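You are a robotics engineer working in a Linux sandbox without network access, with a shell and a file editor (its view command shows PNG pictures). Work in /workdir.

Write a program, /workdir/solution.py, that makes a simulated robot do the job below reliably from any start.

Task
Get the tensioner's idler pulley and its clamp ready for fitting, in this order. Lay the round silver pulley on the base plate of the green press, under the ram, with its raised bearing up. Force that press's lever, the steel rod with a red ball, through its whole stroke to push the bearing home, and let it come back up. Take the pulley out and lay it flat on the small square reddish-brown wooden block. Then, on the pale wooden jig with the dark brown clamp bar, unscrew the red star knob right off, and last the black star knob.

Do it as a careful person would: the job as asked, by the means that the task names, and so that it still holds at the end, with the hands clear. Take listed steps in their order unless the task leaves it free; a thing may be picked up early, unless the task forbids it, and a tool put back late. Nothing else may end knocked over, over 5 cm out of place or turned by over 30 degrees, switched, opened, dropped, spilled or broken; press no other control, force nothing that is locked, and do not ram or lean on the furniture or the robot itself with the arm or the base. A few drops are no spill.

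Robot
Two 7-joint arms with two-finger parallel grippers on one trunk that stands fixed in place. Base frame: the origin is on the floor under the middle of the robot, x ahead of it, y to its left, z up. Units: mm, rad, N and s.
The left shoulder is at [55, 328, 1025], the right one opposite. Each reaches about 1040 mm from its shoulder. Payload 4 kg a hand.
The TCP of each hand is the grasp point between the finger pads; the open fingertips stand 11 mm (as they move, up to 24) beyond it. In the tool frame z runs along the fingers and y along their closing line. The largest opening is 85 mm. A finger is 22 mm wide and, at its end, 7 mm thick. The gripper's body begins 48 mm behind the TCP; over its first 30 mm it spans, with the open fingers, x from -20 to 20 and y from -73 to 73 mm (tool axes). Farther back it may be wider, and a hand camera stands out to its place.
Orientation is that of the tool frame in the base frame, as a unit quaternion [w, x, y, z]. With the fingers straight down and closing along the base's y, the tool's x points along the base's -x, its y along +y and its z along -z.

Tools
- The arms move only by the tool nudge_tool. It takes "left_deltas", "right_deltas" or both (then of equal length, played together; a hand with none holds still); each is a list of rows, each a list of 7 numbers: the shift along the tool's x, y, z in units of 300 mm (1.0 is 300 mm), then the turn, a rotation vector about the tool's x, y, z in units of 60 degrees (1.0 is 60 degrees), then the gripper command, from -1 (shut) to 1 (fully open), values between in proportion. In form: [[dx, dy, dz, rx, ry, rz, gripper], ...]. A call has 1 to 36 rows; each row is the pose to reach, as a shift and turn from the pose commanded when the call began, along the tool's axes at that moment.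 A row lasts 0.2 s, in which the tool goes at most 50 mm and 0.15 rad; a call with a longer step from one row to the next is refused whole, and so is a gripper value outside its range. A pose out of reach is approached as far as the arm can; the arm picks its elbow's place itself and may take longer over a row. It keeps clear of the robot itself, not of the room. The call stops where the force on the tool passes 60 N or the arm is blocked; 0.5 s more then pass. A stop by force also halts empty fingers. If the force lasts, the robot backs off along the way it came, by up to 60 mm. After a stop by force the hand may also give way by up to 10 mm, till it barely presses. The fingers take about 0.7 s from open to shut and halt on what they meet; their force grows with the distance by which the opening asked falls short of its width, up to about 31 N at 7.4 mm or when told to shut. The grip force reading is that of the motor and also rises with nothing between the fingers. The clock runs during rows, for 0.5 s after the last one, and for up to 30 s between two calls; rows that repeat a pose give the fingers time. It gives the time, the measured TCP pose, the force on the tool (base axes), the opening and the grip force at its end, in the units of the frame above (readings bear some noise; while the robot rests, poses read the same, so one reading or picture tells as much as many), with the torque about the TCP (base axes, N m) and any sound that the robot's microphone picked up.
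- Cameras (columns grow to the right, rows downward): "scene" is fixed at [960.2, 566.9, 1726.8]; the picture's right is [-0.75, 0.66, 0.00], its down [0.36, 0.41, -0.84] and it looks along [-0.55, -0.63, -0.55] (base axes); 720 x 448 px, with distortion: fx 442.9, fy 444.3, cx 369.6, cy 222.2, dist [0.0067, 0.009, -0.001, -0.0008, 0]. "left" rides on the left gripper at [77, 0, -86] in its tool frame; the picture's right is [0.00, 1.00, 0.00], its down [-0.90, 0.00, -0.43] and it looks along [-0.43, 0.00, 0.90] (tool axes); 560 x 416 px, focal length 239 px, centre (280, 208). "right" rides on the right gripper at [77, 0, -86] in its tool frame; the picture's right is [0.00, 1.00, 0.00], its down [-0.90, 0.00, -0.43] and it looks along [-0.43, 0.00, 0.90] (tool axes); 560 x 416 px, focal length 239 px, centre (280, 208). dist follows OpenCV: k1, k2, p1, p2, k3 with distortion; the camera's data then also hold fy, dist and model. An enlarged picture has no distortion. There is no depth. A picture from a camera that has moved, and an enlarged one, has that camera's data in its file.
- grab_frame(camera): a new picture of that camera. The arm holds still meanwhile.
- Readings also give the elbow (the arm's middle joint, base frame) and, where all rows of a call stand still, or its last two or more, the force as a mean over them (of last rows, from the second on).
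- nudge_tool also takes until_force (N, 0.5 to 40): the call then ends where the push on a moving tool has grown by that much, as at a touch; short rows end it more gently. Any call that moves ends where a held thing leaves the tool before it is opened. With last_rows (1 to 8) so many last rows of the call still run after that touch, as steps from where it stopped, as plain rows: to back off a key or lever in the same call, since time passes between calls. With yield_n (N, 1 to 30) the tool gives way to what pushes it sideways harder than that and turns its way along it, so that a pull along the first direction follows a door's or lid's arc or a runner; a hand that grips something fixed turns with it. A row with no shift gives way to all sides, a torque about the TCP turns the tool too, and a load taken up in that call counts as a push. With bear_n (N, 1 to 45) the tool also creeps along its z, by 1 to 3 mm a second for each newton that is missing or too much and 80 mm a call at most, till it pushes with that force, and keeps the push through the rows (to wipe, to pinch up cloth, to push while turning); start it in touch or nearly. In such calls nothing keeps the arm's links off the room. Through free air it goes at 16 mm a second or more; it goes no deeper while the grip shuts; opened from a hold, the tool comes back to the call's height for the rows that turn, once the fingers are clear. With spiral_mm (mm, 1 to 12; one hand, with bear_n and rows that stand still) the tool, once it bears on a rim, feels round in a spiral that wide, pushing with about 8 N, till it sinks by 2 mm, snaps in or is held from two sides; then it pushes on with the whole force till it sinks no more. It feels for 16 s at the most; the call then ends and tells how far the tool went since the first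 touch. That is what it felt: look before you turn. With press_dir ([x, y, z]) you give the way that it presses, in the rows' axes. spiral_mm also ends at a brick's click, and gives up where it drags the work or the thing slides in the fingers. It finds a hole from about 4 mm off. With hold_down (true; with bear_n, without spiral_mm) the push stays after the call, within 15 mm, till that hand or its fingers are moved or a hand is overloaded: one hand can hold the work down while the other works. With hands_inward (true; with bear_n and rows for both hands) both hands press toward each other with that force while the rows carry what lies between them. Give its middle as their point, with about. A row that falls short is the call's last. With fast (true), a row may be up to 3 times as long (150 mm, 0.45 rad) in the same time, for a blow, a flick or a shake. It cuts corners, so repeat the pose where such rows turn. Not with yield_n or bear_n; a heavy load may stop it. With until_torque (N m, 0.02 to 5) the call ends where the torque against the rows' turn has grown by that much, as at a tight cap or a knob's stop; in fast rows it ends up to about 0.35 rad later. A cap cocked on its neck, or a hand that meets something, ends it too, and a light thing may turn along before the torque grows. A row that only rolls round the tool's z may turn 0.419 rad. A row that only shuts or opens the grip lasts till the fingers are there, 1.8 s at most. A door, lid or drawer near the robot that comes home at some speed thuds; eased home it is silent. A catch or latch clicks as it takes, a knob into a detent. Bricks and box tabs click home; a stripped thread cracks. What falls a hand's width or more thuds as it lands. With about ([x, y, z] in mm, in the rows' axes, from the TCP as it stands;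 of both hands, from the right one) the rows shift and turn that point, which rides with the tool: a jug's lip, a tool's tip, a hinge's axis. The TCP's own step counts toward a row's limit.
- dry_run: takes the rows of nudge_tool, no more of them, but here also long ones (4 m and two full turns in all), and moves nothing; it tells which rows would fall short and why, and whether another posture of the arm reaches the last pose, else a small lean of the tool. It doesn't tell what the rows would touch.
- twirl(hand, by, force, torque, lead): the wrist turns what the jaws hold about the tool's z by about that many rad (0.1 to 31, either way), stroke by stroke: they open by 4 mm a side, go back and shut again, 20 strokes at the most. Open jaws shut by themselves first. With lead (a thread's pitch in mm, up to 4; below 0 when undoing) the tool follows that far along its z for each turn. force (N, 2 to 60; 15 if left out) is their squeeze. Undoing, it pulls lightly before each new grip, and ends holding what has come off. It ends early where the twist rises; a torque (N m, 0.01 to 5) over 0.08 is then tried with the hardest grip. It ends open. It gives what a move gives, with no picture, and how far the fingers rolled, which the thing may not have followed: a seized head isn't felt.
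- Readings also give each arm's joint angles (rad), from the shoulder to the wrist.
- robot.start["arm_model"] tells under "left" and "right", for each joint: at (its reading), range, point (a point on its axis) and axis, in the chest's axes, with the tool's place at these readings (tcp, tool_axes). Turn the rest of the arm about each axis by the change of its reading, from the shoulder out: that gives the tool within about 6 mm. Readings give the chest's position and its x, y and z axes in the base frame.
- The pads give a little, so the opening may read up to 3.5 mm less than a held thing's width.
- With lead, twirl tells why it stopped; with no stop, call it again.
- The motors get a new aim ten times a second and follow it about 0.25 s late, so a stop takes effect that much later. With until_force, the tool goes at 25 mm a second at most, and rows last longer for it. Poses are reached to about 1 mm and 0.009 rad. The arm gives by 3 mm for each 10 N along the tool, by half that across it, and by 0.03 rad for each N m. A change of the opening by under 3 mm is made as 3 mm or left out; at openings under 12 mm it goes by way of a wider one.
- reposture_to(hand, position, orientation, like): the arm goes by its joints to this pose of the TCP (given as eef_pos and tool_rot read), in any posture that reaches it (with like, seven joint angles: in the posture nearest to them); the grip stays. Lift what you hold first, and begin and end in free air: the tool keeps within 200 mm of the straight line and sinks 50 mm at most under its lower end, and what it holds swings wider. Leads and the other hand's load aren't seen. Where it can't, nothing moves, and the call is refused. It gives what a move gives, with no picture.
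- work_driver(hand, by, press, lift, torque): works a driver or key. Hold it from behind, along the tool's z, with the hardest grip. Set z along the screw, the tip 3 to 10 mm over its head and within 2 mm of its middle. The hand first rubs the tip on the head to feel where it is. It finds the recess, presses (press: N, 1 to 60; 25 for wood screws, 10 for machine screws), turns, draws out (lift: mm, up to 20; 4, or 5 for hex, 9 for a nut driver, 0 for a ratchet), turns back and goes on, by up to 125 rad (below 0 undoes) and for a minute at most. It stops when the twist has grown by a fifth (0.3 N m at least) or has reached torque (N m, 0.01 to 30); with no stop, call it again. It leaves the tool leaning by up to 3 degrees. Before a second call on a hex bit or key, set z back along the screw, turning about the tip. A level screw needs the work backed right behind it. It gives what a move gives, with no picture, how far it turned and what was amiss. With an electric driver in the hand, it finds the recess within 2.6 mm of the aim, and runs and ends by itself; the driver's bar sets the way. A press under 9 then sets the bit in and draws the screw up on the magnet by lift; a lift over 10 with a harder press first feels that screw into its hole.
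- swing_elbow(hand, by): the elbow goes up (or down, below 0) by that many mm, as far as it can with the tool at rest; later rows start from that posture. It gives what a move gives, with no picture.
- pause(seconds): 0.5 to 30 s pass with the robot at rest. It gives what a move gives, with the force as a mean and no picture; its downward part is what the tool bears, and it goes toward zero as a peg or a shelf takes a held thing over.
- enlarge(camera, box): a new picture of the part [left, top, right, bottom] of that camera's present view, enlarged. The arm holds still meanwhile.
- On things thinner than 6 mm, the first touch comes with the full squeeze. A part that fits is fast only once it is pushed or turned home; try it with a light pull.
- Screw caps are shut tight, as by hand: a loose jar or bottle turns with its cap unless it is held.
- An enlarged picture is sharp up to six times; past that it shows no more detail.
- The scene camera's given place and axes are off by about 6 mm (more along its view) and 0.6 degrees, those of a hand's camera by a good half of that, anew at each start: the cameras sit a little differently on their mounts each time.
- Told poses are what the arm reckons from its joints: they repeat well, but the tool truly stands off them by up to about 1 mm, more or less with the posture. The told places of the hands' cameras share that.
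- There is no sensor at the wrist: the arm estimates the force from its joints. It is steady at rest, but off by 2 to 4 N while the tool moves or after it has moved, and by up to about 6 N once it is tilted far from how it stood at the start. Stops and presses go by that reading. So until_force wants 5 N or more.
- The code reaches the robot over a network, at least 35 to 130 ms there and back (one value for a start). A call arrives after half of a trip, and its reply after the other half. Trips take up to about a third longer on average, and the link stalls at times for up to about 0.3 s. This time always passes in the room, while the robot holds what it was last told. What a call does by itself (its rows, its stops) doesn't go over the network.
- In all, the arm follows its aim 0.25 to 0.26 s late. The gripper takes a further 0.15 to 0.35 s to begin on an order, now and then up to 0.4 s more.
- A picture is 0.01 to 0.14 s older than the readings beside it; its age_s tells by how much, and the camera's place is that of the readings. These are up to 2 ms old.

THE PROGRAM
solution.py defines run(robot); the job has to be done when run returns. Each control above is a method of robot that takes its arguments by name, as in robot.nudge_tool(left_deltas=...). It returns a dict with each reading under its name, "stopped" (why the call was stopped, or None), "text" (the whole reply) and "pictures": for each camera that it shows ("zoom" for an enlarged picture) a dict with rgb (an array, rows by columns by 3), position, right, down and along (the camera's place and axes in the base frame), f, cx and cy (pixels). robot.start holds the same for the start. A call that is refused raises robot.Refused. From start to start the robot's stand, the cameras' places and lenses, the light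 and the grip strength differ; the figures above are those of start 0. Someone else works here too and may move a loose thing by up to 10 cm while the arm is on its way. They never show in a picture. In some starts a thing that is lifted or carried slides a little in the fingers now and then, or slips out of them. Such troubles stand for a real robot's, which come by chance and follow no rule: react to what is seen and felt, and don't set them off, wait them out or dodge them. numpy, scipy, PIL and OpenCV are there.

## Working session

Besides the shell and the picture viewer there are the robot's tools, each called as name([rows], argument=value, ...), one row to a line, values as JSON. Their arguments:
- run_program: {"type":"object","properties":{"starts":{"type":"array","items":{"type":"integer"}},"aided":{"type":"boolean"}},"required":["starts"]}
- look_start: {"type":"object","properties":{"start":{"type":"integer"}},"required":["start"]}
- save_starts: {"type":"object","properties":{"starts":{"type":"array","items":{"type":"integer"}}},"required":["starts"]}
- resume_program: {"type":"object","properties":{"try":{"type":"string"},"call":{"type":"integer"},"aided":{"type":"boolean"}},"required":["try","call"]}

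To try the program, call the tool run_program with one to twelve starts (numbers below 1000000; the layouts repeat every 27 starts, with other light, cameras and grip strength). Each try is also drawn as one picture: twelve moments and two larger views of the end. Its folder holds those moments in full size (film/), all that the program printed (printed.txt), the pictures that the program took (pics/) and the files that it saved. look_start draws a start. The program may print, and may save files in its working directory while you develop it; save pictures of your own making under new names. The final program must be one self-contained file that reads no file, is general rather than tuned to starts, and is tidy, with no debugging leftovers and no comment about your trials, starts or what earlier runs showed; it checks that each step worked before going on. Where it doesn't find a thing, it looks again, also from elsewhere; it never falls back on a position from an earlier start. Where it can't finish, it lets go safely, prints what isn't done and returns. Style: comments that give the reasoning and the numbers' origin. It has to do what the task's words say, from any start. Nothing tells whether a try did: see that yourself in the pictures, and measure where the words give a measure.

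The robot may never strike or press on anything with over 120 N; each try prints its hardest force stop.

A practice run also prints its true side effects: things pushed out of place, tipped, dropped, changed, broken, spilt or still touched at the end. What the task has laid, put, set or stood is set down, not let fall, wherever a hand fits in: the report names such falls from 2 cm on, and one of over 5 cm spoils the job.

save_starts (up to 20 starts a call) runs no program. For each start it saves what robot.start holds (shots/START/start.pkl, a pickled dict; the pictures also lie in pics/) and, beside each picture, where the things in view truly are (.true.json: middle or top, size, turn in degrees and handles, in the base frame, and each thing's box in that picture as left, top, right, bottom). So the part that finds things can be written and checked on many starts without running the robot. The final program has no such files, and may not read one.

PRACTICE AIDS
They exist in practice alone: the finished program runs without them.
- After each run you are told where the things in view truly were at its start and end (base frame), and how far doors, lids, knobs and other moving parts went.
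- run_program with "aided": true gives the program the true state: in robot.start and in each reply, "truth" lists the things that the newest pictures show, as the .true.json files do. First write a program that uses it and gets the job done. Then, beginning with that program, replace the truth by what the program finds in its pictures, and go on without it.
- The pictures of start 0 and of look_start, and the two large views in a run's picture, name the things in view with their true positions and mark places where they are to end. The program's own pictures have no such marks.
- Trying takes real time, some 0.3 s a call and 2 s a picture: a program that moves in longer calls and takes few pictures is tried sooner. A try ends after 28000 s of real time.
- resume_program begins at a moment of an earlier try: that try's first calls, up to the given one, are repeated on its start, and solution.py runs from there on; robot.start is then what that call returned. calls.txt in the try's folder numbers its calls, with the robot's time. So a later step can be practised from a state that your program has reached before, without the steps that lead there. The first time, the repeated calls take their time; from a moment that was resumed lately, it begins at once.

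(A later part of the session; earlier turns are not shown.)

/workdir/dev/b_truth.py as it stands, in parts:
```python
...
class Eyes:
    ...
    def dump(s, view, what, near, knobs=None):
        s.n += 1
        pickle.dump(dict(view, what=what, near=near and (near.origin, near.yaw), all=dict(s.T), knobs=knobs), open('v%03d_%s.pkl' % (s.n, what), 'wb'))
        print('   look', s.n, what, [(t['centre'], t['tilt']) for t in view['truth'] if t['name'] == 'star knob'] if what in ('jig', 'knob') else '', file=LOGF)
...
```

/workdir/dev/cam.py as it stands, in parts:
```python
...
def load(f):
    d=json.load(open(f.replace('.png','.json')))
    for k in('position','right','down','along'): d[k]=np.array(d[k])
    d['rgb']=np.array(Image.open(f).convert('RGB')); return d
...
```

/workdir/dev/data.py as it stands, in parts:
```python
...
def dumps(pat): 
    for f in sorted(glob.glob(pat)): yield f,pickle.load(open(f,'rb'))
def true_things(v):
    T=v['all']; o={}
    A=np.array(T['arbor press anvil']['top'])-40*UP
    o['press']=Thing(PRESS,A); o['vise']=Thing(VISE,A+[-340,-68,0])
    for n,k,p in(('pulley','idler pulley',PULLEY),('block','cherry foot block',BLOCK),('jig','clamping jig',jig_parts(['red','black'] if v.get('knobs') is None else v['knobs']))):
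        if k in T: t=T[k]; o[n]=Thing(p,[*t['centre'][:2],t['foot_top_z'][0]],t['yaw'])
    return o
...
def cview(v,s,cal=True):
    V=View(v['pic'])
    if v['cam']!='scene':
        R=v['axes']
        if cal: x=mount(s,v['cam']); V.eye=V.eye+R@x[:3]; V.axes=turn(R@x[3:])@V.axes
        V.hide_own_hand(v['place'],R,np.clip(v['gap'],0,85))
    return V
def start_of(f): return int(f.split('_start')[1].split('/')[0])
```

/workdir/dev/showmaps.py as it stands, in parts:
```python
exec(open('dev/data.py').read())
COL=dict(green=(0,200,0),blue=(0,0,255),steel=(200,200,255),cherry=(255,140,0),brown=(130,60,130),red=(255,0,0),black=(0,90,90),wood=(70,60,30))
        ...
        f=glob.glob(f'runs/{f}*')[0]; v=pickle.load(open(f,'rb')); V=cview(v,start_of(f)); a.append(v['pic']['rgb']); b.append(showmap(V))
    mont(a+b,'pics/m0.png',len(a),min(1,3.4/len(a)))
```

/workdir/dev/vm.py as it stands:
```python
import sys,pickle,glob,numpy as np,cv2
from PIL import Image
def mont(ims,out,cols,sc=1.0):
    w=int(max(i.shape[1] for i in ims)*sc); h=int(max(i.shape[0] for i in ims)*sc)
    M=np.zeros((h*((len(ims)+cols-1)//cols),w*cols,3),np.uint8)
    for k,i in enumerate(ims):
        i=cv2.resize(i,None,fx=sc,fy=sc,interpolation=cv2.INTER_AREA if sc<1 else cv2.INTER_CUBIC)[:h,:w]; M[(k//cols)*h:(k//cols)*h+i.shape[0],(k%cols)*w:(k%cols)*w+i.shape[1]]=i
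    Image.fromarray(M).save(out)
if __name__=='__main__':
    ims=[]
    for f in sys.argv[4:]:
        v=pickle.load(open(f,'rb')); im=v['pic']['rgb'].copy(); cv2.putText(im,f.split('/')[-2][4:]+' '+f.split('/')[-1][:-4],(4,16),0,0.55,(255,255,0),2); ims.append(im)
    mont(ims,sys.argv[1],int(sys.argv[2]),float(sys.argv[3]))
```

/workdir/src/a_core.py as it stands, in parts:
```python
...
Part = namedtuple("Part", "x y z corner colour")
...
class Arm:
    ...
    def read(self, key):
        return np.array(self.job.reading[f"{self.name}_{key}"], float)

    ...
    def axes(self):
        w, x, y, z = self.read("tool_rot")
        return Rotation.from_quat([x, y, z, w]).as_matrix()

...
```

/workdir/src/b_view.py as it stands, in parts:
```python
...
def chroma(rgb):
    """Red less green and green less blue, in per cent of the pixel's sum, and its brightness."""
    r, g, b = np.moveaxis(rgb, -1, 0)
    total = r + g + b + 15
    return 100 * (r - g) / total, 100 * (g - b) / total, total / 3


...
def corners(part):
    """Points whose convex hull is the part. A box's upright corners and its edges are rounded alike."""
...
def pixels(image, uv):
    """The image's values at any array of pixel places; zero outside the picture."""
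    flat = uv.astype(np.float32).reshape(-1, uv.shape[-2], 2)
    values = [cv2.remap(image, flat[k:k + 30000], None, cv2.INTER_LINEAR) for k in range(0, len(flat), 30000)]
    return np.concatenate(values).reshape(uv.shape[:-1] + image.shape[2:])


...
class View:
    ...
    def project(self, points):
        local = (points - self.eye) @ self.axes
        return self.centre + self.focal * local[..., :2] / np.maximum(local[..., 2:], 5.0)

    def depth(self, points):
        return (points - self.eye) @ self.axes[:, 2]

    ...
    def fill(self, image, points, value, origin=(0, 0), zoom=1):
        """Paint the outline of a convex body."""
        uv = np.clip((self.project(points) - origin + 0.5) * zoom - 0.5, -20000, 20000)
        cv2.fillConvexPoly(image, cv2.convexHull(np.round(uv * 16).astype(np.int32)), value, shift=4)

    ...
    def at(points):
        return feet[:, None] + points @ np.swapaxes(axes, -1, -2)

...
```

run_program(starts=[31,9,17,26,10,12,15,20,27,28,35,39], aided=true)

```text
start 31: the program ran to its end; ended at 46 s after 20 calls; force stops 0; side effects: none; picture: runs/014_start31/film.png
truly, at the start (base frame, mm): idler pulley middle [520.0, -175.0, 911.0], turned 0.0 degrees; arbor press anvil top [680.0, -160.0, 940.0], turned 180.0 degrees; arbor press lever middle [630.0, -229.0, 1191.0], turned to -0.0 degrees (shut 0.0, open 115.0); cherry foot block middle [540.0, -40.0, 912.0], turned 0.0 degrees; clamping jig middle [370.0, 60.0, 920.0], turned 90.0 degrees; vise jaw middle [340.0, -311.0, 963.0], slid to 0.0 (shut 0.0, open 68.0); vise handle middle [340.0, -406.0, 950.0], turned to 0.0 degrees (shut 0.0, open 4080.0); mill file middle [400.0, 340.0, 911.0], turned 0.0 degrees; steel flat bar middle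 [300.0, 260.0, 904.0], turned 0.0 degrees; star knob middle [370.0, 106.0, 941.0], turned 90.0 degrees; pulley bearing middle [520.0, -175.0, 926.0], slid to 0.0 (shut 0.0, open 10.0); jig clamp bar middle [370.0, 60.0, 923.0], turned 90.0 degrees; arbor press ram middle [680.0, -160.0, 1117.0], slid to -0.0 (shut 0.0, open 40.0); star knob middle [370.0, 16.0, 941.0], turned 90.0 degrees
truly, at the end (base frame, mm): idler pulley middle [520.0, -175.0, 911.0], turned 0.0 degrees; arbor press anvil top [680.0, -160.0, 940.0], turned 180.0 degrees; arbor press lever middle [630.0, -229.0, 1191.0], turned to -0.0 degrees (shut 0.0, open 115.0); cherry foot block middle [540.0, -40.0, 912.0], turned 0.0 degrees; clamping jig middle [370.0, 60.0, 920.0], turned 90.0 degrees; star knob middle [370.0, 16.0, 941.0], turned 90.0 degrees; jig clamp bar middle [370.0, 60.0, 923.0], turned 90.0 degrees; star knob middle [370.0, 106.0, 941.0], turned 90.0 degrees; pulley bearing middle [520.0, -175.0, 926.0], slid to 0.0 (shut 0.0, open 10.0); steel flat bar middle [300.0, 260.0, 904.0], turned 0.0 degrees; mill file middle [400.0, 340.0, 911.0], turned 0.0 degrees; vise jaw middle [340.0, -311.0, 963.0], slid to 0.0 (shut 0.0, open 68.0); arbor press ram middle [680.0, -160.0, 1117.0], slid to -0.0 (shut 0.0, open 40.0); vise handle middle [340.0, -406.0, 950.0], turned to 0.0 degrees (shut 0.0, open 4080.0)
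truly, parts that move: arbor press lever turns from 0 (shut) to 115 (open) degrees: -0 at the start, -0 to -0 on the way, -0 at the end; vise jaw slides from 0 (shut) to 68 (open) mm: 0 at the start, 0 to 0 on the way, 0 at the end; vise handle turns from 0 (shut) to 4080 (open) degrees: 0 at the start, 0 to 0 on the way, 0 at the end; pulley bearing slides from 0 (shut) to 10 (open) mm: 0 at the start, 0 to 0 on the way, 0 at the end; arbor press ram slides from 0 (shut) to 40 (open) mm: -0 at the start, -0 to -0 on the way, -0 at the end; island bench top left drawer slides from 0 (shut) to 370 (open) mm: 0 at the start, 0 to 0 on the way, 0 at the end; rivet press ram slides from 0 (shut) to 32 (open) mm: -0 at the start, -0 to -0 on the way, -0 at the end; rivet press lever turns from 0 (shut) to 92 (open) degrees: -0 at the start, -0 to -0 on the way, -0 at the end

start 9: the program ran to its end; ended at 44 s after 20 calls; force stops 0; side effects: none; picture: runs/014_start9/film.png
truly, at the start (base frame, mm): idler pulley middle [570.0, -25.0, 911.0], turned 0.0 degrees; arbor press anvil top [730.0, -10.0, 940.0], turned 180.0 degrees; arbor press lever middle [680.0, -79.0, 1191.0], turned to -0.0 degrees (shut 0.0, open 115.0); cherry foot block middle [590.0, 110.0, 912.0], turned 0.0 degrees; clamping jig middle [420.0, 210.0, 920.0], turned 90.0 degrees; vise handle middle [390.0, -256.0, 950.0], turned to 0.0 degrees (shut 0.0, open 4080.0); star knob middle [420.0, 256.0, 941.0], turned 90.0 degrees; steel flat bar middle [350.0, 410.0, 904.0], turned 0.0 degrees; vise jaw middle [390.0, -161.0, 963.0], slid to 0.0 (shut 0.0, open 68.0); jig clamp bar middle [420.0, 210.0, 923.0], turned 90.0 degrees; star knob middle [420.0, 166.0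, 941.0], turned 90.0 degrees; mill file middle [450.0, 490.0, 911.0], turned 0.0 degrees; pulley bearing middle [570.0, -25.0, 926.0], slid to 0.0 (shut 0.0, open 10.0)
truly, at the end (base frame, mm): idler pulley middle [570.0, -25.0, 911.0], turned 0.0 degrees; arbor press anvil top [730.0, -10.0, 940.0], turned 180.0 degrees; arbor press lever middle [680.0, -79.0, 1191.0], turned to -0.0 degrees (shut 0.0, open 115.0); cherry foot block middle [590.0, 110.0, 912.0], turned 0.0 degrees; clamping jig middle [420.0, 210.0, 920.0], turned 90.0 degrees; star knob middle [420.0, 166.0, 941.0], turned 90.0 degrees; jig clamp bar middle [420.0, 210.0, 923.0], turned 90.0 degrees; star knob middle [420.0, 256.0, 941.0], turned 90.0 degrees; pulley bearing middle [570.0, -25.0, 926.0], slid to 0.0 (shut 0.0, open 10.0); steel flat bar middle [350.0, 410.0, 904.0], turned 0.0 degrees; mill file middle [450.0, 490.0, 911.0], turned 0.0 degrees; vise jaw middle [390.0, -161.0, 963.0], slid to 0.0 (shut 0.0, open 68.0); arbor press ram middle [730.0, -10.0, 1117.0], slid to -0.0 (shut 0.0, open 40.0); vise handle middle [390.0, -256.0, 950.0], turned to 0.0 degrees (shut 0.0, open 4080.0)
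truly, parts that move: arbor press lever turns from 0 (shut) to 115 (open) degrees: -0 at the start, -0 to -0 on the way, -0 at the end; vise handle turns from 0 (shut) to 4080 (open) degrees: 0 at the start, 0 to 0 on the way, 0 at the end; vise jaw slides from 0 (shut) to 68 (open) mm: 0 at the start, 0 to 0 on the way, 0 at the end; pulley bearing slides from 0 (shut) to 10 (open) mm: 0 at the start, 0 to 0 on the way, 0 at the end; arbor press ram slides from 0 (shut) to 40 (open) mm: -0 at the start, -0 to -0 on the way, -0 at the end; island bench top left drawer slides from 0 (shut) to 370 (open) mm: 0 at the start, 0 to 0 on the way, 0 at the end; rivet press ram slides from 0 (shut) to 32 (open) mm: -0 at the start, -0 to -0 on the way, -0 at the end; rivet press lever turns from 0 (shut) to 92 (open) degrees: -0 at the start, -0 to -0 on the way, -0 at the end

start 17: the program ran to its end; ended at 45 s after 20 calls; force stops 0; side effects: none; picture: runs/014_start17/film.png
truly, at the start (base frame, mm): idler pulley middle [570.0, -25.0, 911.0], turned 0.0 degrees; arbor press anvil top [730.0, -10.0, 940.0], turned 180.0 degrees; arbor press lever middle [680.0, -79.0, 1191.0], turned to -0.0 degrees (shut 0.0, open 115.0); cherry foot block middle [590.0, 110.0, 912.0], turned 0.0 degrees; clamping jig middle [420.0, 210.0, 920.0], turned 90.0 degrees; vise handle middle [390.0, -256.0, 950.0], turned to 0.0 degrees (shut 0.0, open 4080.0); star knob middle [420.0, 256.0, 941.0], turned 90.0 degrees; steel flat bar middle [350.0, 410.0, 904.0], turned 0.0 degrees; vise jaw middle [390.0, -161.0, 963.0], slid to 0.0 (shut 0.0, open 68.0); jig clamp bar middle [420.0, 210.0, 923.0], turned 90.0 degrees; star knob middle [420.0, 166.0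, 941.0], turned 90.0 degrees; mill file middle [450.0, 490.0, 911.0], turned 0.0 degrees; pulley bearing middle [570.0, -25.0, 926.0], slid to 0.0 (shut 0.0, open 10.0)
truly, at the end (base frame, mm): idler pulley middle [544.0, 31.0, 911.0], turned -1.0 degrees; arbor press anvil top [730.0, -10.0, 940.0], turned 180.0 degrees; arbor press lever middle [680.0, -79.0, 1191.0], turned to -0.0 degrees (shut 0.0, open 115.0); cherry foot block middle [590.0, 110.0, 912.0], turned 0.0 degrees; clamping jig middle [420.0, 210.0, 920.0], turned 90.0 degrees; star knob middle [420.0, 166.0, 941.0], turned 90.0 degrees; jig clamp bar middle [420.0, 210.0, 923.0], turned 90.0 degrees; star knob middle [420.0, 256.0, 941.0], turned 90.0 degrees; pulley bearing middle [544.0, 31.0, 926.0], slid to 0.0 (shut 0.0, open 10.0); mill file middle [450.0, 490.0, 911.0], turned 0.0 degrees; steel flat bar middle [350.0, 410.0, 904.0], turned 0.0 degrees; vise jaw middle [390.0, -161.0, 963.0], slid to 0.0 (shut 0.0, open 68.0); arbor press ram middle [730.0, -10.0, 1117.0], slid to -0.0 (shut 0.0, open 40.0); vise handle middle [390.0, -256.0, 950.0], turned to 0.0 degrees (shut 0.0, open 4080.0)
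truly, parts that move: arbor press lever turns from 0 (shut) to 115 (open) degrees: -0 at the start, -0 to -0 on the way, -0 at the end; vise handle turns from 0 (shut) to 4080 (open) degrees: 0 at the start, 0 to 0 on the way, 0 at the end; vise jaw slides from 0 (shut) to 68 (open) mm: 0 at the start, 0 to 0 on the way, 0 at the end; pulley bearing slides from 0 (shut) to 10 (open) mm: 0 at the start, 0 to 0 on the way, 0 at the end; arbor press ram slides from 0 (shut) to 40 (open) mm: -0 at the start, -0 to -0 on the way, -0 at the end; island bench top left drawer slides from 0 (shut) to 370 (open) mm: 0 at the start, 0 to 0 on the way, 0 at the end; copper rivet slides from 0 (shut) to 5 (open) mm: 0 at the start, 0 to 0 on the way, 0 at the end; brass leaf turns from 0 (shut) to 360 (open) degrees: 0 at the start, 0 to 0 on the way, 0 at the end

start 26: the program ran to its end; ended at 44 s after 20 calls; force stops 0; side effects: none; picture: runs/014_start26/film.png
truly, at the start (base frame, mm): idler pulley middle [570.0, -25.0, 911.0], turned 0.0 degrees; arbor press lever middle [680.0, -79.0, 1191.0], turned to -0.0 degrees (shut 0.0, open 115.0); cherry foot block middle [590.0, 110.0, 912.0], turned 0.0 degrees; clamping jig middle [420.0, 210.0, 920.0], turned 90.0 degrees; vise handle middle [390.0, -256.0, 950.0], turned to 0.0 degrees (shut 0.0, open 4080.0); star knob middle [420.0, 256.0, 941.0], turned 90.0 degrees; steel flat bar middle [350.0, 410.0, 904.0], turned 0.0 degrees; vise jaw middle [390.0, -161.0, 963.0], slid to 0.0 (shut 0.0, open 68.0); jig clamp bar middle [420.0, 210.0, 923.0], turned 90.0 degrees; star knob middle [420.0, 166.0, 941.0], turned 90.0 degrees; mill file middle [450.0, 490.0, 911.0], turned 0.0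 degrees; pulley bearing middle [570.0, -25.0, 926.0], slid to 0.0 (shut 0.0, open 10.0)
truly, at the end (base frame, mm): idler pulley middle [517.0, 19.0, 911.0], turned 2.0 degrees; arbor press lever middle [680.0, -79.0, 1191.0], turned to -0.0 degrees (shut 0.0, open 115.0); cherry foot block middle [590.0, 110.0, 912.0], turned 0.0 degrees; clamping jig middle [420.0, 210.0, 920.0], turned 90.0 degrees; star knob middle [420.0, 166.0, 941.0], turned 90.0 degrees; jig clamp bar middle [420.0, 210.0, 923.0], turned 90.0 degrees; star knob middle [420.0, 256.0, 941.0], turned 90.0 degrees; pulley bearing middle [517.0, 19.0, 926.0], slid to 0.0 (shut 0.0, open 10.0); mill file middle [450.0, 490.0, 911.0], turned 0.0 degrees; steel flat bar middle [350.0, 410.0, 904.0], turned 0.0 degrees; vise jaw middle [390.0, -161.0, 963.0], slid to 0.0 (shut 0.0, open 68.0); island bench top left drawer middle [647.0, 28.0, 784.0], slid to 0.0 (shut 0.0, open 370.0); arbor press ram middle [730.0, -10.0, 1117.0], slid to -0.0 (shut 0.0, open 40.0); island bench middle left drawer middle [647.0, 25.0, 675.0], slid to 0.0 (shut 0.0, open 370.0); vise handle middle [390.0, -256.0, 950.0], turned to 0.0 degrees (shut 0.0, open 4080.0)
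truly, parts that move: arbor press lever turns from 0 (shut) to 115 (open) degrees: -0 at the start, -0 to -0 on the way, -0 at the end; vise handle turns from 0 (shut) to 4080 (open) degrees: 0 at the start, 0 to 0 on the way, 0 at the end; vise jaw slides from 0 (shut) to 68 (open) mm: 0 at the start, 0 to 0 on the way, 0 at the end; pulley bearing slides from 0 (shut) to 10 (open) mm: 0 at the start, 0 to 0 on the way, 0 at the end; arbor press ram slides from 0 (shut) to 40 (open) mm: -0 at the start, -0 to -0 on the way, -0 at the end; island bench top left drawer slides from 0 (shut) to 370 (open) mm: 0 at the start, 0 to 0 on the way, 0 at the end; copper rivet slides from 0 (shut) to 5 (open) mm: 0 at the start, 0 to 0 on the way, 0 at the end; brass leaf turns from 0 (shut) to 360 (open) degrees: 0 at the start, 0 to 0 on the way, 0 at the end

start 10: the program ran to its end; ended at 44 s after 20 calls; force stops 0; side effects: none; picture: runs/014_start10/film.png
truly, at the start (base frame, mm): idler pulley middle [570.0, -25.0, 911.0], turned 0.0 degrees; arbor press anvil top [730.0, -10.0, 940.0], turned 180.0 degrees; arbor press lever middle [680.0, -79.0, 1191.0], turned to -0.0 degrees (shut 0.0, open 115.0); cherry foot block middle [590.0, 110.0, 912.0], turned 0.0 degrees; clamping jig middle [420.0, 210.0, 920.0], turned 90.0 degrees; vise handle middle [390.0, -256.0, 950.0], turned to 0.0 degrees (shut 0.0, open 4080.0); star knob middle [420.0, 256.0, 941.0], turned 90.0 degrees; steel flat bar middle [350.0, 410.0, 904.0], turned 0.0 degrees; vise jaw middle [390.0, -161.0, 963.0], slid to 0.0 (shut 0.0, open 68.0); jig clamp bar middle [420.0, 210.0, 923.0], turned 90.0 degrees; star knob middle [420.0, 166.0, 941.0], turned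 90.0 degrees; mill file middle [450.0, 490.0, 911.0], turned 0.0 degrees; pulley bearing middle [570.0, -25.0, 926.0], slid to 0.0 (shut 0.0, open 10.0)
truly, at the end (base frame, mm): idler pulley middle [570.0, -25.0, 911.0], turned 0.0 degrees; arbor press anvil top [730.0, -10.0, 940.0], turned 180.0 degrees; arbor press lever middle [680.0, -79.0, 1191.0], turned to -0.0 degrees (shut 0.0, open 115.0); cherry foot block middle [590.0, 110.0, 912.0], turned 0.0 degrees; clamping jig middle [420.0, 210.0, 920.0], turned 90.0 degrees; star knob middle [420.0, 166.0, 941.0], turned 90.0 degrees; jig clamp bar middle [420.0, 210.0, 923.0], turned 90.0 degrees; star knob middle [420.0, 256.0, 941.0], turned 90.0 degrees; pulley bearing middle [570.0, -25.0, 926.0], slid to 0.0 (shut 0.0, open 10.0); mill file middle [450.0, 490.0, 911.0], turned 0.0 degrees; steel flat bar middle [350.0, 410.0, 904.0], turned 0.0 degrees; vise jaw middle [390.0, -161.0, 963.0], slid to 0.0 (shut 0.0, open 68.0); arbor press ram middle [730.0, -10.0, 1117.0], slid to -0.0 (shut 0.0, open 40.0); vise handle middle [390.0, -256.0, 950.0], turned to 0.0 degrees (shut 0.0, open 4080.0)
truly, parts that move: arbor press lever turns from 0 (shut) to 115 (open) degrees: -0 at the start, -0 to -0 on the way, -0 at the end; vise handle turns from 0 (shut) to 4080 (open) degrees: 0 at the start, 0 to 0 on the way, 0 at the end; vise jaw slides from 0 (shut) to 68 (open) mm: 0 at the start, 0 to 0 on the way, 0 at the end; pulley bearing slides from 0 (shut) to 10 (open) mm: 0 at the start, 0 to 0 on the way, 0 at the end; arbor press ram slides from 0 (shut) to 40 (open) mm: -0 at the start, -0 to -0 on the way, -0 at the end; island bench top left drawer slides from 0 (shut) to 370 (open) mm: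 0 at the start, 0 to 0 on the way, 0 at the end; rivet press ram slides from 0 (shut) to 32 (open) mm: -0 at the start, -0 to -0 on the way, -0 at the end; rivet press lever turns from 0 (shut) to 92 (open) degrees: -0 at the start, -0 to -0 on the way, -0 at the end

start 12: the program ran to its end; ended at 46 s after 20 calls; force stops 0; side effects: none; picture: runs/014_start12/film.png
truly, at the start (base frame, mm): idler pulley middle [570.0, -25.0, 911.0], turned 0.0 degrees; arbor press anvil top [730.0, -10.0, 940.0], turned 180.0 degrees; arbor press lever middle [680.0, -79.0, 1191.0], turned to -0.0 degrees (shut 0.0, open 115.0); cherry foot block middle [590.0, 110.0, 912.0], turned 0.0 degrees; clamping jig middle [420.0, 210.0, 920.0], turned 90.0 degrees; vise handle middle [390.0, -256.0, 950.0], turned to 0.0 degrees (shut 0.0, open 4080.0); star knob middle [420.0, 256.0, 941.0], turned 90.0 degrees; steel flat bar middle [350.0, 410.0, 904.0], turned 0.0 degrees; vise jaw middle [390.0, -161.0, 963.0], slid to 0.0 (shut 0.0, open 68.0); jig clamp bar middle [420.0, 210.0, 923.0], turned 90.0 degrees; star knob middle [420.0, 166.0, 941.0], turned 90.0 degrees; mill file middle [450.0, 490.0, 911.0], turned 0.0 degrees; pulley bearing middle [570.0, -25.0, 926.0], slid to 0.0 (shut 0.0, open 10.0)
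truly, at the end (base frame, mm): idler pulley middle [550.0, -104.0, 911.0], turned -3.0 degrees; arbor press anvil top [730.0, -10.0, 940.0], turned 180.0 degrees; arbor press lever middle [680.0, -79.0, 1191.0], turned to -0.0 degrees (shut 0.0, open 115.0); cherry foot block middle [590.0, 110.0, 912.0], turned 0.0 degrees; clamping jig middle [420.0, 210.0, 920.0], turned 90.0 degrees; star knob middle [420.0, 166.0, 941.0], turned 90.0 degrees; jig clamp bar middle [420.0, 210.0, 923.0], turned 90.0 degrees; star knob middle [420.0, 256.0, 941.0], turned 90.0 degrees; mill file middle [450.0, 490.0, 911.0], turned 0.0 degrees; steel flat bar middle [350.0, 410.0, 904.0], turned 0.0 degrees; pulley bearing middle [550.0, -104.0, 926.0], slid to 0.0 (shut 0.0, open 10.0); vise jaw middle [390.0, -161.0, 963.0], slid to 0.0 (shut 0.0, open 68.0); arbor press ram middle [730.0, -10.0, 1117.0], slid to -0.0 (shut 0.0, open 40.0); vise handle middle [390.0, -256.0, 950.0], turned to 0.0 degrees (shut 0.0, open 4080.0)
truly, parts that move: arbor press lever turns from 0 (shut) to 115 (open) degrees: -0 at the start, -0 to -0 on the way, -0 at the end; vise handle turns from 0 (shut) to 4080 (open) degrees: 0 at the start, 0 to 0 on the way, 0 at the end; vise jaw slides from 0 (shut) to 68 (open) mm: 0 at the start, 0 to 0 on the way, 0 at the end; pulley bearing slides from 0 (shut) to 10 (open) mm: 0 at the start, 0 to 0 on the way, 0 at the end; arbor press ram slides from 0 (shut) to 40 (open) mm: -0 at the start, -0 to -0 on the way, -0 at the end; island bench top left drawer slides from 0 (shut) to 370 (open) mm: 0 at the start, 0 to 0 on the way, 0 at the end; brass leaf turns from 0 (shut) to 360 (open) degrees: 0 at the start, 0 to 0 on the way, 0 at the end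; rivet press ram slides from 0 (shut) to 32 (open) mm: -0 at the start, -0 to -0 on the way, -0 at the end

start 15: the program ran to its end; ended at 45 s after 20 calls; force stops 0; side effects: none; picture: runs/014_start15/film.png
truly, at the start (base frame, mm): idler pulley middle [570.0, -25.0, 911.0], turned 0.0 degrees; arbor press anvil top [730.0, -10.0, 940.0], turned 180.0 degrees; arbor press lever middle [680.0, -79.0, 1191.0], turned to -0.0 degrees (shut 0.0, open 115.0); cherry foot block middle [590.0, 110.0, 912.0], turned 0.0 degrees; clamping jig middle [420.0, 210.0, 920.0], turned 90.0 degrees; vise handle middle [390.0, -256.0, 950.0], turned to 0.0 degrees (shut 0.0, open 4080.0); star knob middle [420.0, 256.0, 941.0], turned 90.0 degrees; steel flat bar middle [350.0, 410.0, 904.0], turned 0.0 degrees; vise jaw middle [390.0, -161.0, 963.0], slid to 0.0 (shut 0.0, open 68.0); jig clamp bar middle [420.0, 210.0, 923.0], turned 90.0 degrees; star knob middle [420.0, 166.0, 941.0], turned 90.0 degrees; mill file middle [450.0, 490.0, 911.0], turned 0.0 degrees; pulley bearing middle [570.0, -25.0, 926.0], slid to 0.0 (shut 0.0, open 10.0)
truly, at the end (base frame, mm): idler pulley middle [570.0, -25.0, 911.0], turned 0.0 degrees; arbor press anvil top [730.0, -10.0, 940.0], turned 180.0 degrees; arbor press lever middle [680.0, -79.0, 1191.0], turned to -0.0 degrees (shut 0.0, open 115.0); cherry foot block middle [590.0, 110.0, 912.0], turned 0.0 degrees; clamping jig middle [420.0, 210.0, 920.0], turned 90.0 degrees; star knob middle [420.0, 166.0, 941.0], turned 90.0 degrees; jig clamp bar middle [420.0, 210.0, 923.0], turned 90.0 degrees; star knob middle [420.0, 256.0, 941.0], turned 90.0 degrees; pulley bearing middle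 [570.0, -25.0, 926.0], slid to 0.0 (shut 0.0, open 10.0); mill file middle [450.0, 490.0, 911.0], turned 0.0 degrees; steel flat bar middle [350.0, 410.0, 904.0], turned 0.0 degrees; vise jaw middle [390.0, -161.0, 963.0], slid to 0.0 (shut 0.0, open 68.0); arbor press ram middle [730.0, -10.0, 1117.0], slid to -0.0 (shut 0.0, open 40.0); vise handle middle [390.0, -256.0, 950.0], turned to 0.0 degrees (shut 0.0, open 4080.0)
truly, parts that move: arbor press lever turns from 0 (shut) to 115 (open) degrees: -0 at the start, -0 to -0 on the way, -0 at the end; vise handle turns from 0 (shut) to 4080 (open) degrees: 0 at the start, 0 to 0 on the way, 0 at the end; vise jaw slides from 0 (shut) to 68 (open) mm: 0 at the start, 0 to 0 on the way, 0 at the end; pulley bearing slides from 0 (shut) to 10 (open) mm: 0 at the start, 0 to 0 on the way, 0 at the end; arbor press ram slides from 0 (shut) to 40 (open) mm: -0 at the start, -0 to -0 on the way, -0 at the end; island bench top left drawer slides from 0 (shut) to 370 (open) mm: 0 at the start, 0 to 0 on the way, 0 at the end; copper rivet slides from 0 (shut) to 5 (open) mm: 0 at the start, 0 to 0 on the way, 0 at the end; brass leaf turns from 0 (shut) to 360 (open) degrees: 0 at the start, 0 to 0 on the way, 0 at the end

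start 20: the program ran to its end; ended at 43 s after 20 calls; force stops 0; side effects: none; picture: runs/014_start20/film.png
truly, at the start (base frame, mm): idler pulley middle [570.0, -25.0, 911.0], turned 0.0 degrees; arbor press anvil top [730.0, -10.0, 940.0], turned 180.0 degrees; arbor press lever middle [680.0, -79.0, 1191.0], turned to -0.0 degrees (shut 0.0, open 115.0); cherry foot block middle [590.0, 110.0, 912.0], turned 0.0 degrees; clamping jig middle [420.0, 210.0, 920.0], turned 90.0 degrees; vise handle middle [390.0, -256.0, 950.0], turned to 0.0 degrees (shut 0.0, open 4080.0); star knob middle [420.0, 256.0, 941.0], turned 90.0 degrees; steel flat bar middle [350.0, 410.0, 904.0], turned 0.0 degrees; vise jaw middle [390.0, -161.0, 963.0], slid to 0.0 (shut 0.0, open 68.0); jig clamp bar middle [420.0, 210.0, 923.0], turned 90.0 degrees; star knob middle [420.0, 166.0, 941.0], turned 90.0 degrees; mill file middle [450.0, 490.0, 911.0], turned 0.0 degrees; pulley bearing middle [570.0, -25.0, 926.0], slid to 0.0 (shut 0.0, open 10.0)
truly, at the end (base frame, mm): idler pulley middle [570.0, -25.0, 911.0], turned 0.0 degrees; arbor press anvil top [730.0, -10.0, 940.0], turned 180.0 degrees; arbor press lever middle [680.0, -79.0, 1191.0], turned to -0.0 degrees (shut 0.0, open 115.0); cherry foot block middle [590.0, 110.0, 912.0], turned 0.0 degrees; clamping jig middle [420.0, 210.0, 920.0], turned 90.0 degrees; star knob middle [420.0, 166.0, 941.0], turned 90.0 degrees; jig clamp bar middle [420.0, 210.0, 923.0], turned 90.0 degrees; star knob middle [420.0, 256.0, 941.0], turned 90.0 degrees; pulley bearing middle [570.0, -25.0, 926.0], slid to 0.0 (shut 0.0, open 10.0); mill file middle [450.0, 490.0, 911.0], turned 0.0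 degrees; steel flat bar middle [350.0, 410.0, 904.0], turned 0.0 degrees; vise jaw middle [390.0, -161.0, 963.0], slid to 0.0 (shut 0.0, open 68.0); arbor press ram middle [730.0, -10.0, 1117.0], slid to -0.0 (shut 0.0, open 40.0); vise handle middle [390.0, -256.0, 950.0], turned to 0.0 degrees (shut 0.0, open 4080.0)
truly, parts that move: arbor press lever turns from 0 (shut) to 115 (open) degrees: -0 at the start, -0 to -0 on the way, -0 at the end; vise handle turns from 0 (shut) to 4080 (open) degrees: 0 at the start, 0 to 0 on the way, 0 at the end; vise jaw slides from 0 (shut) to 68 (open) mm: 0 at the start, 0 to 0 on the way, 0 at the end; pulley bearing slides from 0 (shut) to 10 (open) mm: 0 at the start, 0 to 0 on the way, 0 at the end; arbor press ram slides from 0 (shut) to 40 (open) mm: -0 at the start, -0 to -0 on the way, -0 at the end; island bench top left drawer slides from 0 (shut) to 370 (open) mm: 0 at the start, 0 to 0 on the way, 0 at the end; brass leaf turns from 0 (shut) to 360 (open) degrees: 0 at the start, 0 to 0 on the way, 0 at the end; rivet press ram slides from 0 (shut) to 32 (open) mm: -0 at the start, -0 to -0 on the way, -0 at the end

start 27: the program ran to its end; ended at 43 s after 20 calls; force stops 0; side effects: none; picture: runs/014_start27/film.png
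truly, at the start (base frame, mm): idler pulley middle [570.0, -75.0, 911.0], turned 0.0 degrees; arbor press anvil top [730.0, -60.0, 940.0], turned 180.0 degrees; arbor press lever middle [680.0, -129.0, 1191.0], turned to -0.0 degrees (shut 0.0, open 115.0); cherry foot block middle [590.0, 60.0, 912.0], turned 0.0 degrees; clamping jig middle [420.0, 160.0, 920.0], turned 90.0 degrees; vise handle middle [390.0, -306.0, 950.0], turned to 0.0 degrees (shut 0.0, open 4080.0); vise jaw middle [390.0, -211.0, 963.0], slid to 0.0 (shut 0.0, open 68.0); steel flat bar middle [350.0, 360.0, 904.0], turned 0.0 degrees; star knob middle [420.0, 206.0, 941.0], turned 90.0 degrees; mill file middle [450.0, 440.0, 911.0], turned 0.0 degrees; jig clamp bar middle [420.0, 160.0, 923.0], turned 90.0 degrees; star knob middle [420.0, 116.0, 941.0], turned 90.0 degrees; pulley bearing middle [570.0, -75.0, 926.0], slid to 0.0 (shut 0.0, open 10.0)
truly, at the end (base frame, mm): idler pulley middle [570.0, -75.0, 911.0], turned 0.0 degrees; arbor press anvil top [730.0, -60.0, 940.0], turned 180.0 degrees; arbor press lever middle [680.0, -129.0, 1191.0], turned to -0.0 degrees (shut 0.0, open 115.0); cherry foot block middle [590.0, 60.0, 912.0], turned 0.0 degrees; clamping jig middle [420.0, 160.0, 920.0], turned 90.0 degrees; star knob middle [420.0, 116.0, 941.0], turned 90.0 degrees; jig clamp bar middle [420.0, 160.0, 923.0], turned 90.0 degrees; star knob middle [420.0, 206.0, 941.0], turned 90.0 degrees; pulley bearing middle [570.0, -75.0, 926.0], slid to 0.0 (shut 0.0, open 10.0); mill file middle [450.0, 440.0, 911.0], turned 0.0 degrees; steel flat bar middle [350.0, 360.0, 904.0], turned 0.0 degrees; vise jaw middle [390.0, -211.0, 963.0], slid to 0.0 (shut 0.0,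 open 68.0); arbor press ram middle [730.0, -60.0, 1117.0], slid to -0.0 (shut 0.0, open 40.0); vise handle middle [390.0, -306.0, 950.0], turned to 0.0 degrees (shut 0.0, open 4080.0)
truly, parts that move: arbor press lever turns from 0 (shut) to 115 (open) degrees: -0 at the start, -0 to -0 on the way, -0 at the end; vise handle turns from 0 (shut) to 4080 (open) degrees: 0 at the start, 0 to 0 on the way, 0 at the end; vise jaw slides from 0 (shut) to 68 (open) mm: 0 at the start, 0 to 0 on the way, 0 at the end; pulley bearing slides from 0 (shut) to 10 (open) mm: 0 at the start, 0 to 0 on the way, 0 at the end; arbor press ram slides from 0 (shut) to 40 (open) mm: -0 at the start, -0 to -0 on the way, -0 at the end; island bench top left drawer slides from 0 (shut) to 370 (open) mm: 0 at the start, 0 to 0 on the way, 0 at the end; rivet press ram slides from 0 (shut) to 32 (open) mm: -0 at the start, -0 to -0 on the way, -0 at the end; rivet press lever turns from 0 (shut) to 92 (open) degrees: -0 at the start, -0 to -0 on the way, -0 at the end

start 28: the program ran to its end; ended at 45 s after 20 calls; force stops 0; side effects: none; picture: runs/014_start28/film.png
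truly, at the start (base frame, mm): idler pulley middle [520.0, -175.0, 911.0], turned 0.0 degrees; arbor press anvil top [680.0, -160.0, 940.0], turned 180.0 degrees; arbor press lever middle [630.0, -229.0, 1191.0], turned to -0.0 degrees (shut 0.0, open 115.0); cherry foot block middle [540.0, -40.0, 912.0], turned 0.0 degrees; clamping jig middle [370.0, 60.0, 920.0], turned 90.0 degrees; vise jaw middle [340.0, -311.0, 963.0], slid to 0.0 (shut 0.0, open 68.0); vise handle middle [340.0, -406.0, 950.0], turned to 0.0 degrees (shut 0.0, open 4080.0); mill file middle [400.0, 340.0, 911.0], turned 0.0 degrees; steel flat bar middle [300.0, 260.0, 904.0], turned 0.0 degrees; star knob middle [370.0, 106.0, 941.0], turned 90.0 degrees; pulley bearing middle [520.0, -175.0, 926.0], slid to 0.0 (shut 0.0, open 10.0); jig clamp bar middle [370.0, 60.0, 923.0], turned 90.0 degrees; arbor press ram middle [680.0, -160.0, 1117.0], slid to -0.0 (shut 0.0, open 40.0); star knob middle [370.0, 16.0, 941.0], turned 90.0 degrees
truly, at the end (base frame, mm): idler pulley middle [520.0, -175.0, 911.0], turned 0.0 degrees; arbor press anvil top [680.0, -160.0, 940.0], turned 180.0 degrees; arbor press lever middle [630.0, -229.0, 1191.0], turned to -0.0 degrees (shut 0.0, open 115.0); cherry foot block middle [540.0, -40.0, 912.0], turned 0.0 degrees; clamping jig middle [370.0, 60.0, 920.0], turned 90.0 degrees; star knob middle [370.0, 16.0, 941.0], turned 90.0 degrees; jig clamp bar middle [370.0, 60.0, 923.0], turned 90.0 degrees; star knob middle [370.0, 106.0, 941.0], turned 90.0 degrees; pulley bearing middle [520.0, -175.0, 926.0], slid to 0.0 (shut 0.0, open 10.0); steel flat bar middle [300.0, 260.0, 904.0], turned 0.0 degrees; mill file middle [400.0, 340.0, 911.0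], turned 0.0 degrees; vise jaw middle [340.0, -311.0, 963.0], slid to 0.0 (shut 0.0, open 68.0); arbor press ram middle [680.0, -160.0, 1117.0], slid to -0.0 (shut 0.0, open 40.0); vise handle middle [340.0, -406.0, 950.0], turned to 0.0 degrees (shut 0.0, open 4080.0)
truly, parts that move: arbor press lever turns from 0 (shut) to 115 (open) degrees: -0 at the start, -0 to -0 on the way, -0 at the end; vise jaw slides from 0 (shut) to 68 (open) mm: 0 at the start, 0 to 0 on the way, 0 at the end; vise handle turns from 0 (shut) to 4080 (open) degrees: 0 at the start, 0 to 0 on the way, 0 at the end; pulley bearing slides from 0 (shut) to 10 (open) mm: 0 at the start, 0 to 0 on the way, 0 at the end; arbor press ram slides from 0 (shut) to 40 (open) mm: -0 at the start, -0 to -0 on the way, -0 at the end; island bench top left drawer slides from 0 (shut) to 370 (open) mm: 0 at the start, 0 to 0 on the way, 0 at the end; rivet press ram slides from 0 (shut) to 32 (open) mm: -0 at the start, -0 to -0 on the way, -0 at the end; rivet press lever turns from 0 (shut) to 92 (open) degrees: -0 at the start, -0 to -0 on the way, -0 at the end

start 35: the program ran to its end; ended at 47 s after 20 calls; force stops 0; side effects: none; picture: runs/014_start35/film.png
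truly, at the start (base frame, mm): idler pulley middle [520.0, -175.0, 911.0], turned 0.0 degrees; arbor press anvil top [680.0, -160.0, 940.0], turned 180.0 degrees; arbor press lever middle [630.0, -229.0, 1191.0], turned to -0.0 degrees (shut 0.0, open 115.0); cherry foot block middle [540.0, -40.0, 912.0], turned 0.0 degrees; clamping jig middle [370.0, 60.0, 920.0], turned 90.0 degrees; vise jaw middle [340.0, -311.0, 963.0], slid to 0.0 (shut 0.0, open 68.0); vise handle middle [340.0, -406.0, 950.0], turned to 0.0 degrees (shut 0.0, open 4080.0); mill file middle [400.0, 340.0, 911.0], turned 0.0 degrees; steel flat bar middle [300.0, 260.0, 904.0], turned 0.0 degrees; star knob middle [370.0, 106.0, 941.0], turned 90.0 degrees; pulley bearing middle [520.0, -175.0, 926.0], slid to 0.0 (shut 0.0, open 10.0); jig clamp bar middle [370.0, 60.0, 923.0], turned 90.0 degrees; arbor press ram middle [680.0, -160.0, 1117.0], slid to -0.0 (shut 0.0, open 40.0); star knob middle [370.0, 16.0, 941.0], turned 90.0 degrees
truly, at the end (base frame, mm): idler pulley middle [520.0, -175.0, 911.0], turned 0.0 degrees; arbor press anvil top [680.0, -160.0, 940.0], turned 180.0 degrees; arbor press lever middle [630.0, -229.0, 1191.0], turned to -0.0 degrees (shut 0.0, open 115.0); cherry foot block middle [540.0, -40.0, 912.0], turned 0.0 degrees; clamping jig middle [370.0, 60.0, 920.0], turned 90.0 degrees; star knob middle [370.0, 16.0, 941.0], turned 90.0 degrees; jig clamp bar middle [370.0, 60.0, 923.0], turned 90.0 degrees; star knob middle [370.0, 106.0, 941.0], turned 90.0 degrees; pulley bearing middle [520.0, -175.0, 926.0], slid to 0.0 (shut 0.0, open 10.0); steel flat bar middle [300.0, 260.0, 904.0], turned 0.0 degrees; mill file middle [400.0, 340.0, 911.0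], turned 0.0 degrees; vise jaw middle [340.0, -311.0, 963.0], slid to 0.0 (shut 0.0, open 68.0); arbor press ram middle [680.0, -160.0, 1117.0], slid to -0.0 (shut 0.0, open 40.0); vise handle middle [340.0, -406.0, 950.0], turned to 0.0 degrees (shut 0.0, open 4080.0)
truly, parts that move: arbor press lever turns from 0 (shut) to 115 (open) degrees: -0 at the start, -0 to -0 on the way, -0 at the end; vise jaw slides from 0 (shut) to 68 (open) mm: 0 at the start, 0 to 0 on the way, 0 at the end; vise handle turns from 0 (shut) to 4080 (open) degrees: 0 at the start, 0 to 0 on the way, 0 at the end; pulley bearing slides from 0 (shut) to 10 (open) mm: 0 at the start, 0 to 0 on the way, 0 at the end; arbor press ram slides from 0 (shut) to 40 (open) mm: -0 at the start, -0 to -0 on the way, -0 at the end; island bench top left drawer slides from 0 (shut) to 370 (open) mm: 0 at the start, 0 to 0 on the way, 0 at the end; rivet press ram slides from 0 (shut) to 32 (open) mm: -0 at the start, -0 to -0 on the way, -0 at the end; rivet press lever turns from 0 (shut) to 92 (open) degrees: -0 at the start, -0 to -0 on the way, -0 at the end

start 39: the program ran to its end; ended at 44 s after 20 calls; force stops 0; side effects: none; picture: runs/014_start39/film.png
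truly, at the start (base frame, mm): idler pulley middle [570.0, -25.0, 911.0], turned 0.0 degrees; arbor press anvil top [730.0, -10.0, 940.0], turned 180.0 degrees; arbor press lever middle [680.0, -79.0, 1191.0], turned to -0.0 degrees (shut 0.0, open 115.0); cherry foot block middle [590.0, 110.0, 912.0], turned 0.0 degrees; clamping jig middle [420.0, 210.0, 920.0], turned 90.0 degrees; vise handle middle [390.0, -256.0, 950.0], turned to 0.0 degrees (shut 0.0, open 4080.0); star knob middle [420.0, 256.0, 941.0], turned 90.0 degrees; steel flat bar middle [350.0, 410.0, 904.0], turned 0.0 degrees; vise jaw middle [390.0, -161.0, 963.0], slid to 0.0 (shut 0.0, open 68.0); jig clamp bar middle [420.0, 210.0, 923.0], turned 90.0 degrees; star knob middle [420.0, 166.0, 941.0], turned 90.0 degrees; mill file middle [450.0, 490.0, 911.0], turned 0.0 degrees; pulley bearing middle [570.0, -25.0, 926.0], slid to 0.0 (shut 0.0, open 10.0)
truly, at the end (base frame, mm): idler pulley middle [570.0, -25.0, 911.0], turned 0.0 degrees; arbor press anvil top [730.0, -10.0, 940.0], turned 180.0 degrees; arbor press lever middle [680.0, -79.0, 1191.0], turned to -0.0 degrees (shut 0.0, open 115.0); cherry foot block middle [590.0, 110.0, 912.0], turned 0.0 degrees; clamping jig middle [420.0, 210.0, 920.0], turned 90.0 degrees; star knob middle [420.0, 166.0, 941.0], turned 90.0 degrees; jig clamp bar middle [420.0, 210.0, 923.0], turned 90.0 degrees; star knob middle [420.0, 256.0, 941.0], turned 90.0 degrees; pulley bearing middle [570.0, -25.0, 926.0], slid to 0.0 (shut 0.0, open 10.0); mill file middle [450.0, 490.0, 911.0], turned 0.0 degrees; steel flat bar middle [350.0, 410.0, 904.0], turned 0.0 degrees; vise jaw middle [390.0, -161.0, 963.0], slid to 0.0 (shut 0.0,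 open 68.0); arbor press ram middle [730.0, -10.0, 1117.0], slid to -0.0 (shut 0.0, open 40.0); vise handle middle [390.0, -256.0, 950.0], turned to 0.0 degrees (shut 0.0, open 4080.0)
truly, parts that move: arbor press lever turns from 0 (shut) to 115 (open) degrees: -0 at the start, -0 to -0 on the way, -0 at the end; vise handle turns from 0 (shut) to 4080 (open) degrees: 0 at the start, 0 to 0 on the way, 0 at the end; vise jaw slides from 0 (shut) to 68 (open) mm: 0 at the start, 0 to 0 on the way, 0 at the end; pulley bearing slides from 0 (shut) to 10 (open) mm: 0 at the start, 0 to 0 on the way, 0 at the end; arbor press ram slides from 0 (shut) to 40 (open) mm: -0 at the start, -0 to -0 on the way, -0 at the end; island bench top left drawer slides from 0 (shut) to 370 (open) mm: 0 at the start, 0 to 0 on the way, 0 at the end; brass leaf turns from 0 (shut) to 360 (open) degrees: 0 at the start, 0 to 0 on the way, 0 at the end; rivet press ram slides from 0 (shut) to 32 (open) mm: -0 at the start, -0 to -0 on the way, -0 at the end
```

```bash
cd /workdir && cat > dev/cs3.py <<'E'
exec(open('dev/data.py').read())
import collections
S=collections.defaultdict(list)
def labels(V,things):
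    lab=np.zeros(V.free.shape,np.uint8); names={}
    items=[(t,part) for t in things for part in t.parts]
    items.sort(key=lambda i:i[1].z[0]+i[0].origin[2])
    for t,part in items:
        pts=t.origin+corners(part)@t.axes.T
        if V.depth(pts).min()<10: continue
        V.fill(lab,pts,names.setdefault(part.colour,len(names)+1))
    return lab,names
for f,v in [*dumps('runs/014_*/v*.pkl'),*dumps('runs/013_*/v00[267]*.pkl')]:
    if v['cam']=='scene' or 'start' in v['what'] or v['held']: continue
    V=cview(v,start_of(f)); T=true_things(v); lab,names=labels(V,T.values())
    for c,k in names.items():
        m=cv2.erode(((lab==k)&(V.free>0)).astype(np.uint8),np.ones((7,7)))>0
        if c in('cherry','brown','red','black','steel') and m.sum()>60: S[c].append(V.rgb[m][np.random.randint(0,m.sum(),200)])
    P=T['press'].origin+np.array([[x,y,0] for x in range(-400,60,6) for y in range(-130,330,6)]); P=P[V.depth(P)>20]
    ok=pixels(cv2.erode(((lab==0)*V.free).astype(np.float32),np.ones((9,9))),V.project(P)[None])[0]>0.9
    if ok.sum()>60: S['wood'].append(pixels(V.rgb,V.project(P[ok])[None])[0][np.random.randint(0,ok.sum(),300)])
    m=np.zeros_like(lab); V.fill(m,T['press'].at(0,0,0)+corners(Part((-52,52),(10,57),(39,40),0,0)),1); m=(m>0)&(V.free>0)
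    if m.sum()>60 and v['what']=='press': S['green'].append(V.rgb[m][np.random.randint(0,m.sum(),200)])
pickle.dump({k:np.concatenate(l) for k,l in S.items()},open('/tmp/cs.pkl','wb'))
E
python dev/cs3.py; cat > dev/cs4.py <<'E'
exec(open('dev/data.py').read())
S=pickle.load(open('/tmp/cs.pkl','rb'))
im=np.full((760,1700,3),255,np.uint8)
COL=dict(wood=(220,200,0),green=(0,160,0),steel=(120,120,160),cherry=(255,128,0),brown=(120,60,20),red=(255,0,0),black=(0,0,0))
for c in COL:
    a=S[c]; r,y,L=chroma(a); w=r-0.8*y
    for i in np.random.randint(0,len(a),9000 if c=='wood' else 4000):
        if r[i]<27: cv2.circle(im,(int(200+r[i]*22),int(660-y[i]*36)),1,COL[c],-1)
        if -6<w[i]: cv2.circle(im,(int(1000+w[i]*30),int(750-L[i]*2.9)),1,COL[c],-1)
for t in range(-5,26,5): cv2.line(im,(200+t*22,0),(200+t*22,760),(200,200,255)); cv2.putText(im,str(t),(200+t*22,12),0,.4,(0,0,0))
for t in range(-4,24,2): cv2.line(im,(1000+t*30,0),(1000+t*30,760),(200,200,255)); cv2.putText(im,str(t),(1000+t*30,12),0,.4,(0,0,0))
for t in range(-2,20,2): cv2.line(im,(0,660-t*36),(800,660-t*36),(200,200,255)); cv2.putText(im,str(t),(0,660-t*36),0,.4,(0,0,0))
for t in range(0,251,25): cv2.line(im,(820,int(750-t*2.9)),(1700,int(750-t*2.9)),(200,200,255)); cv2.putText(im,str(t),(825,int(750-t*2.9)),0,.4,(0,0,0))
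Image.fromarray(im).save('pics/m0.png')
E
python dev/cs4.py
```

```text
(no output)
```

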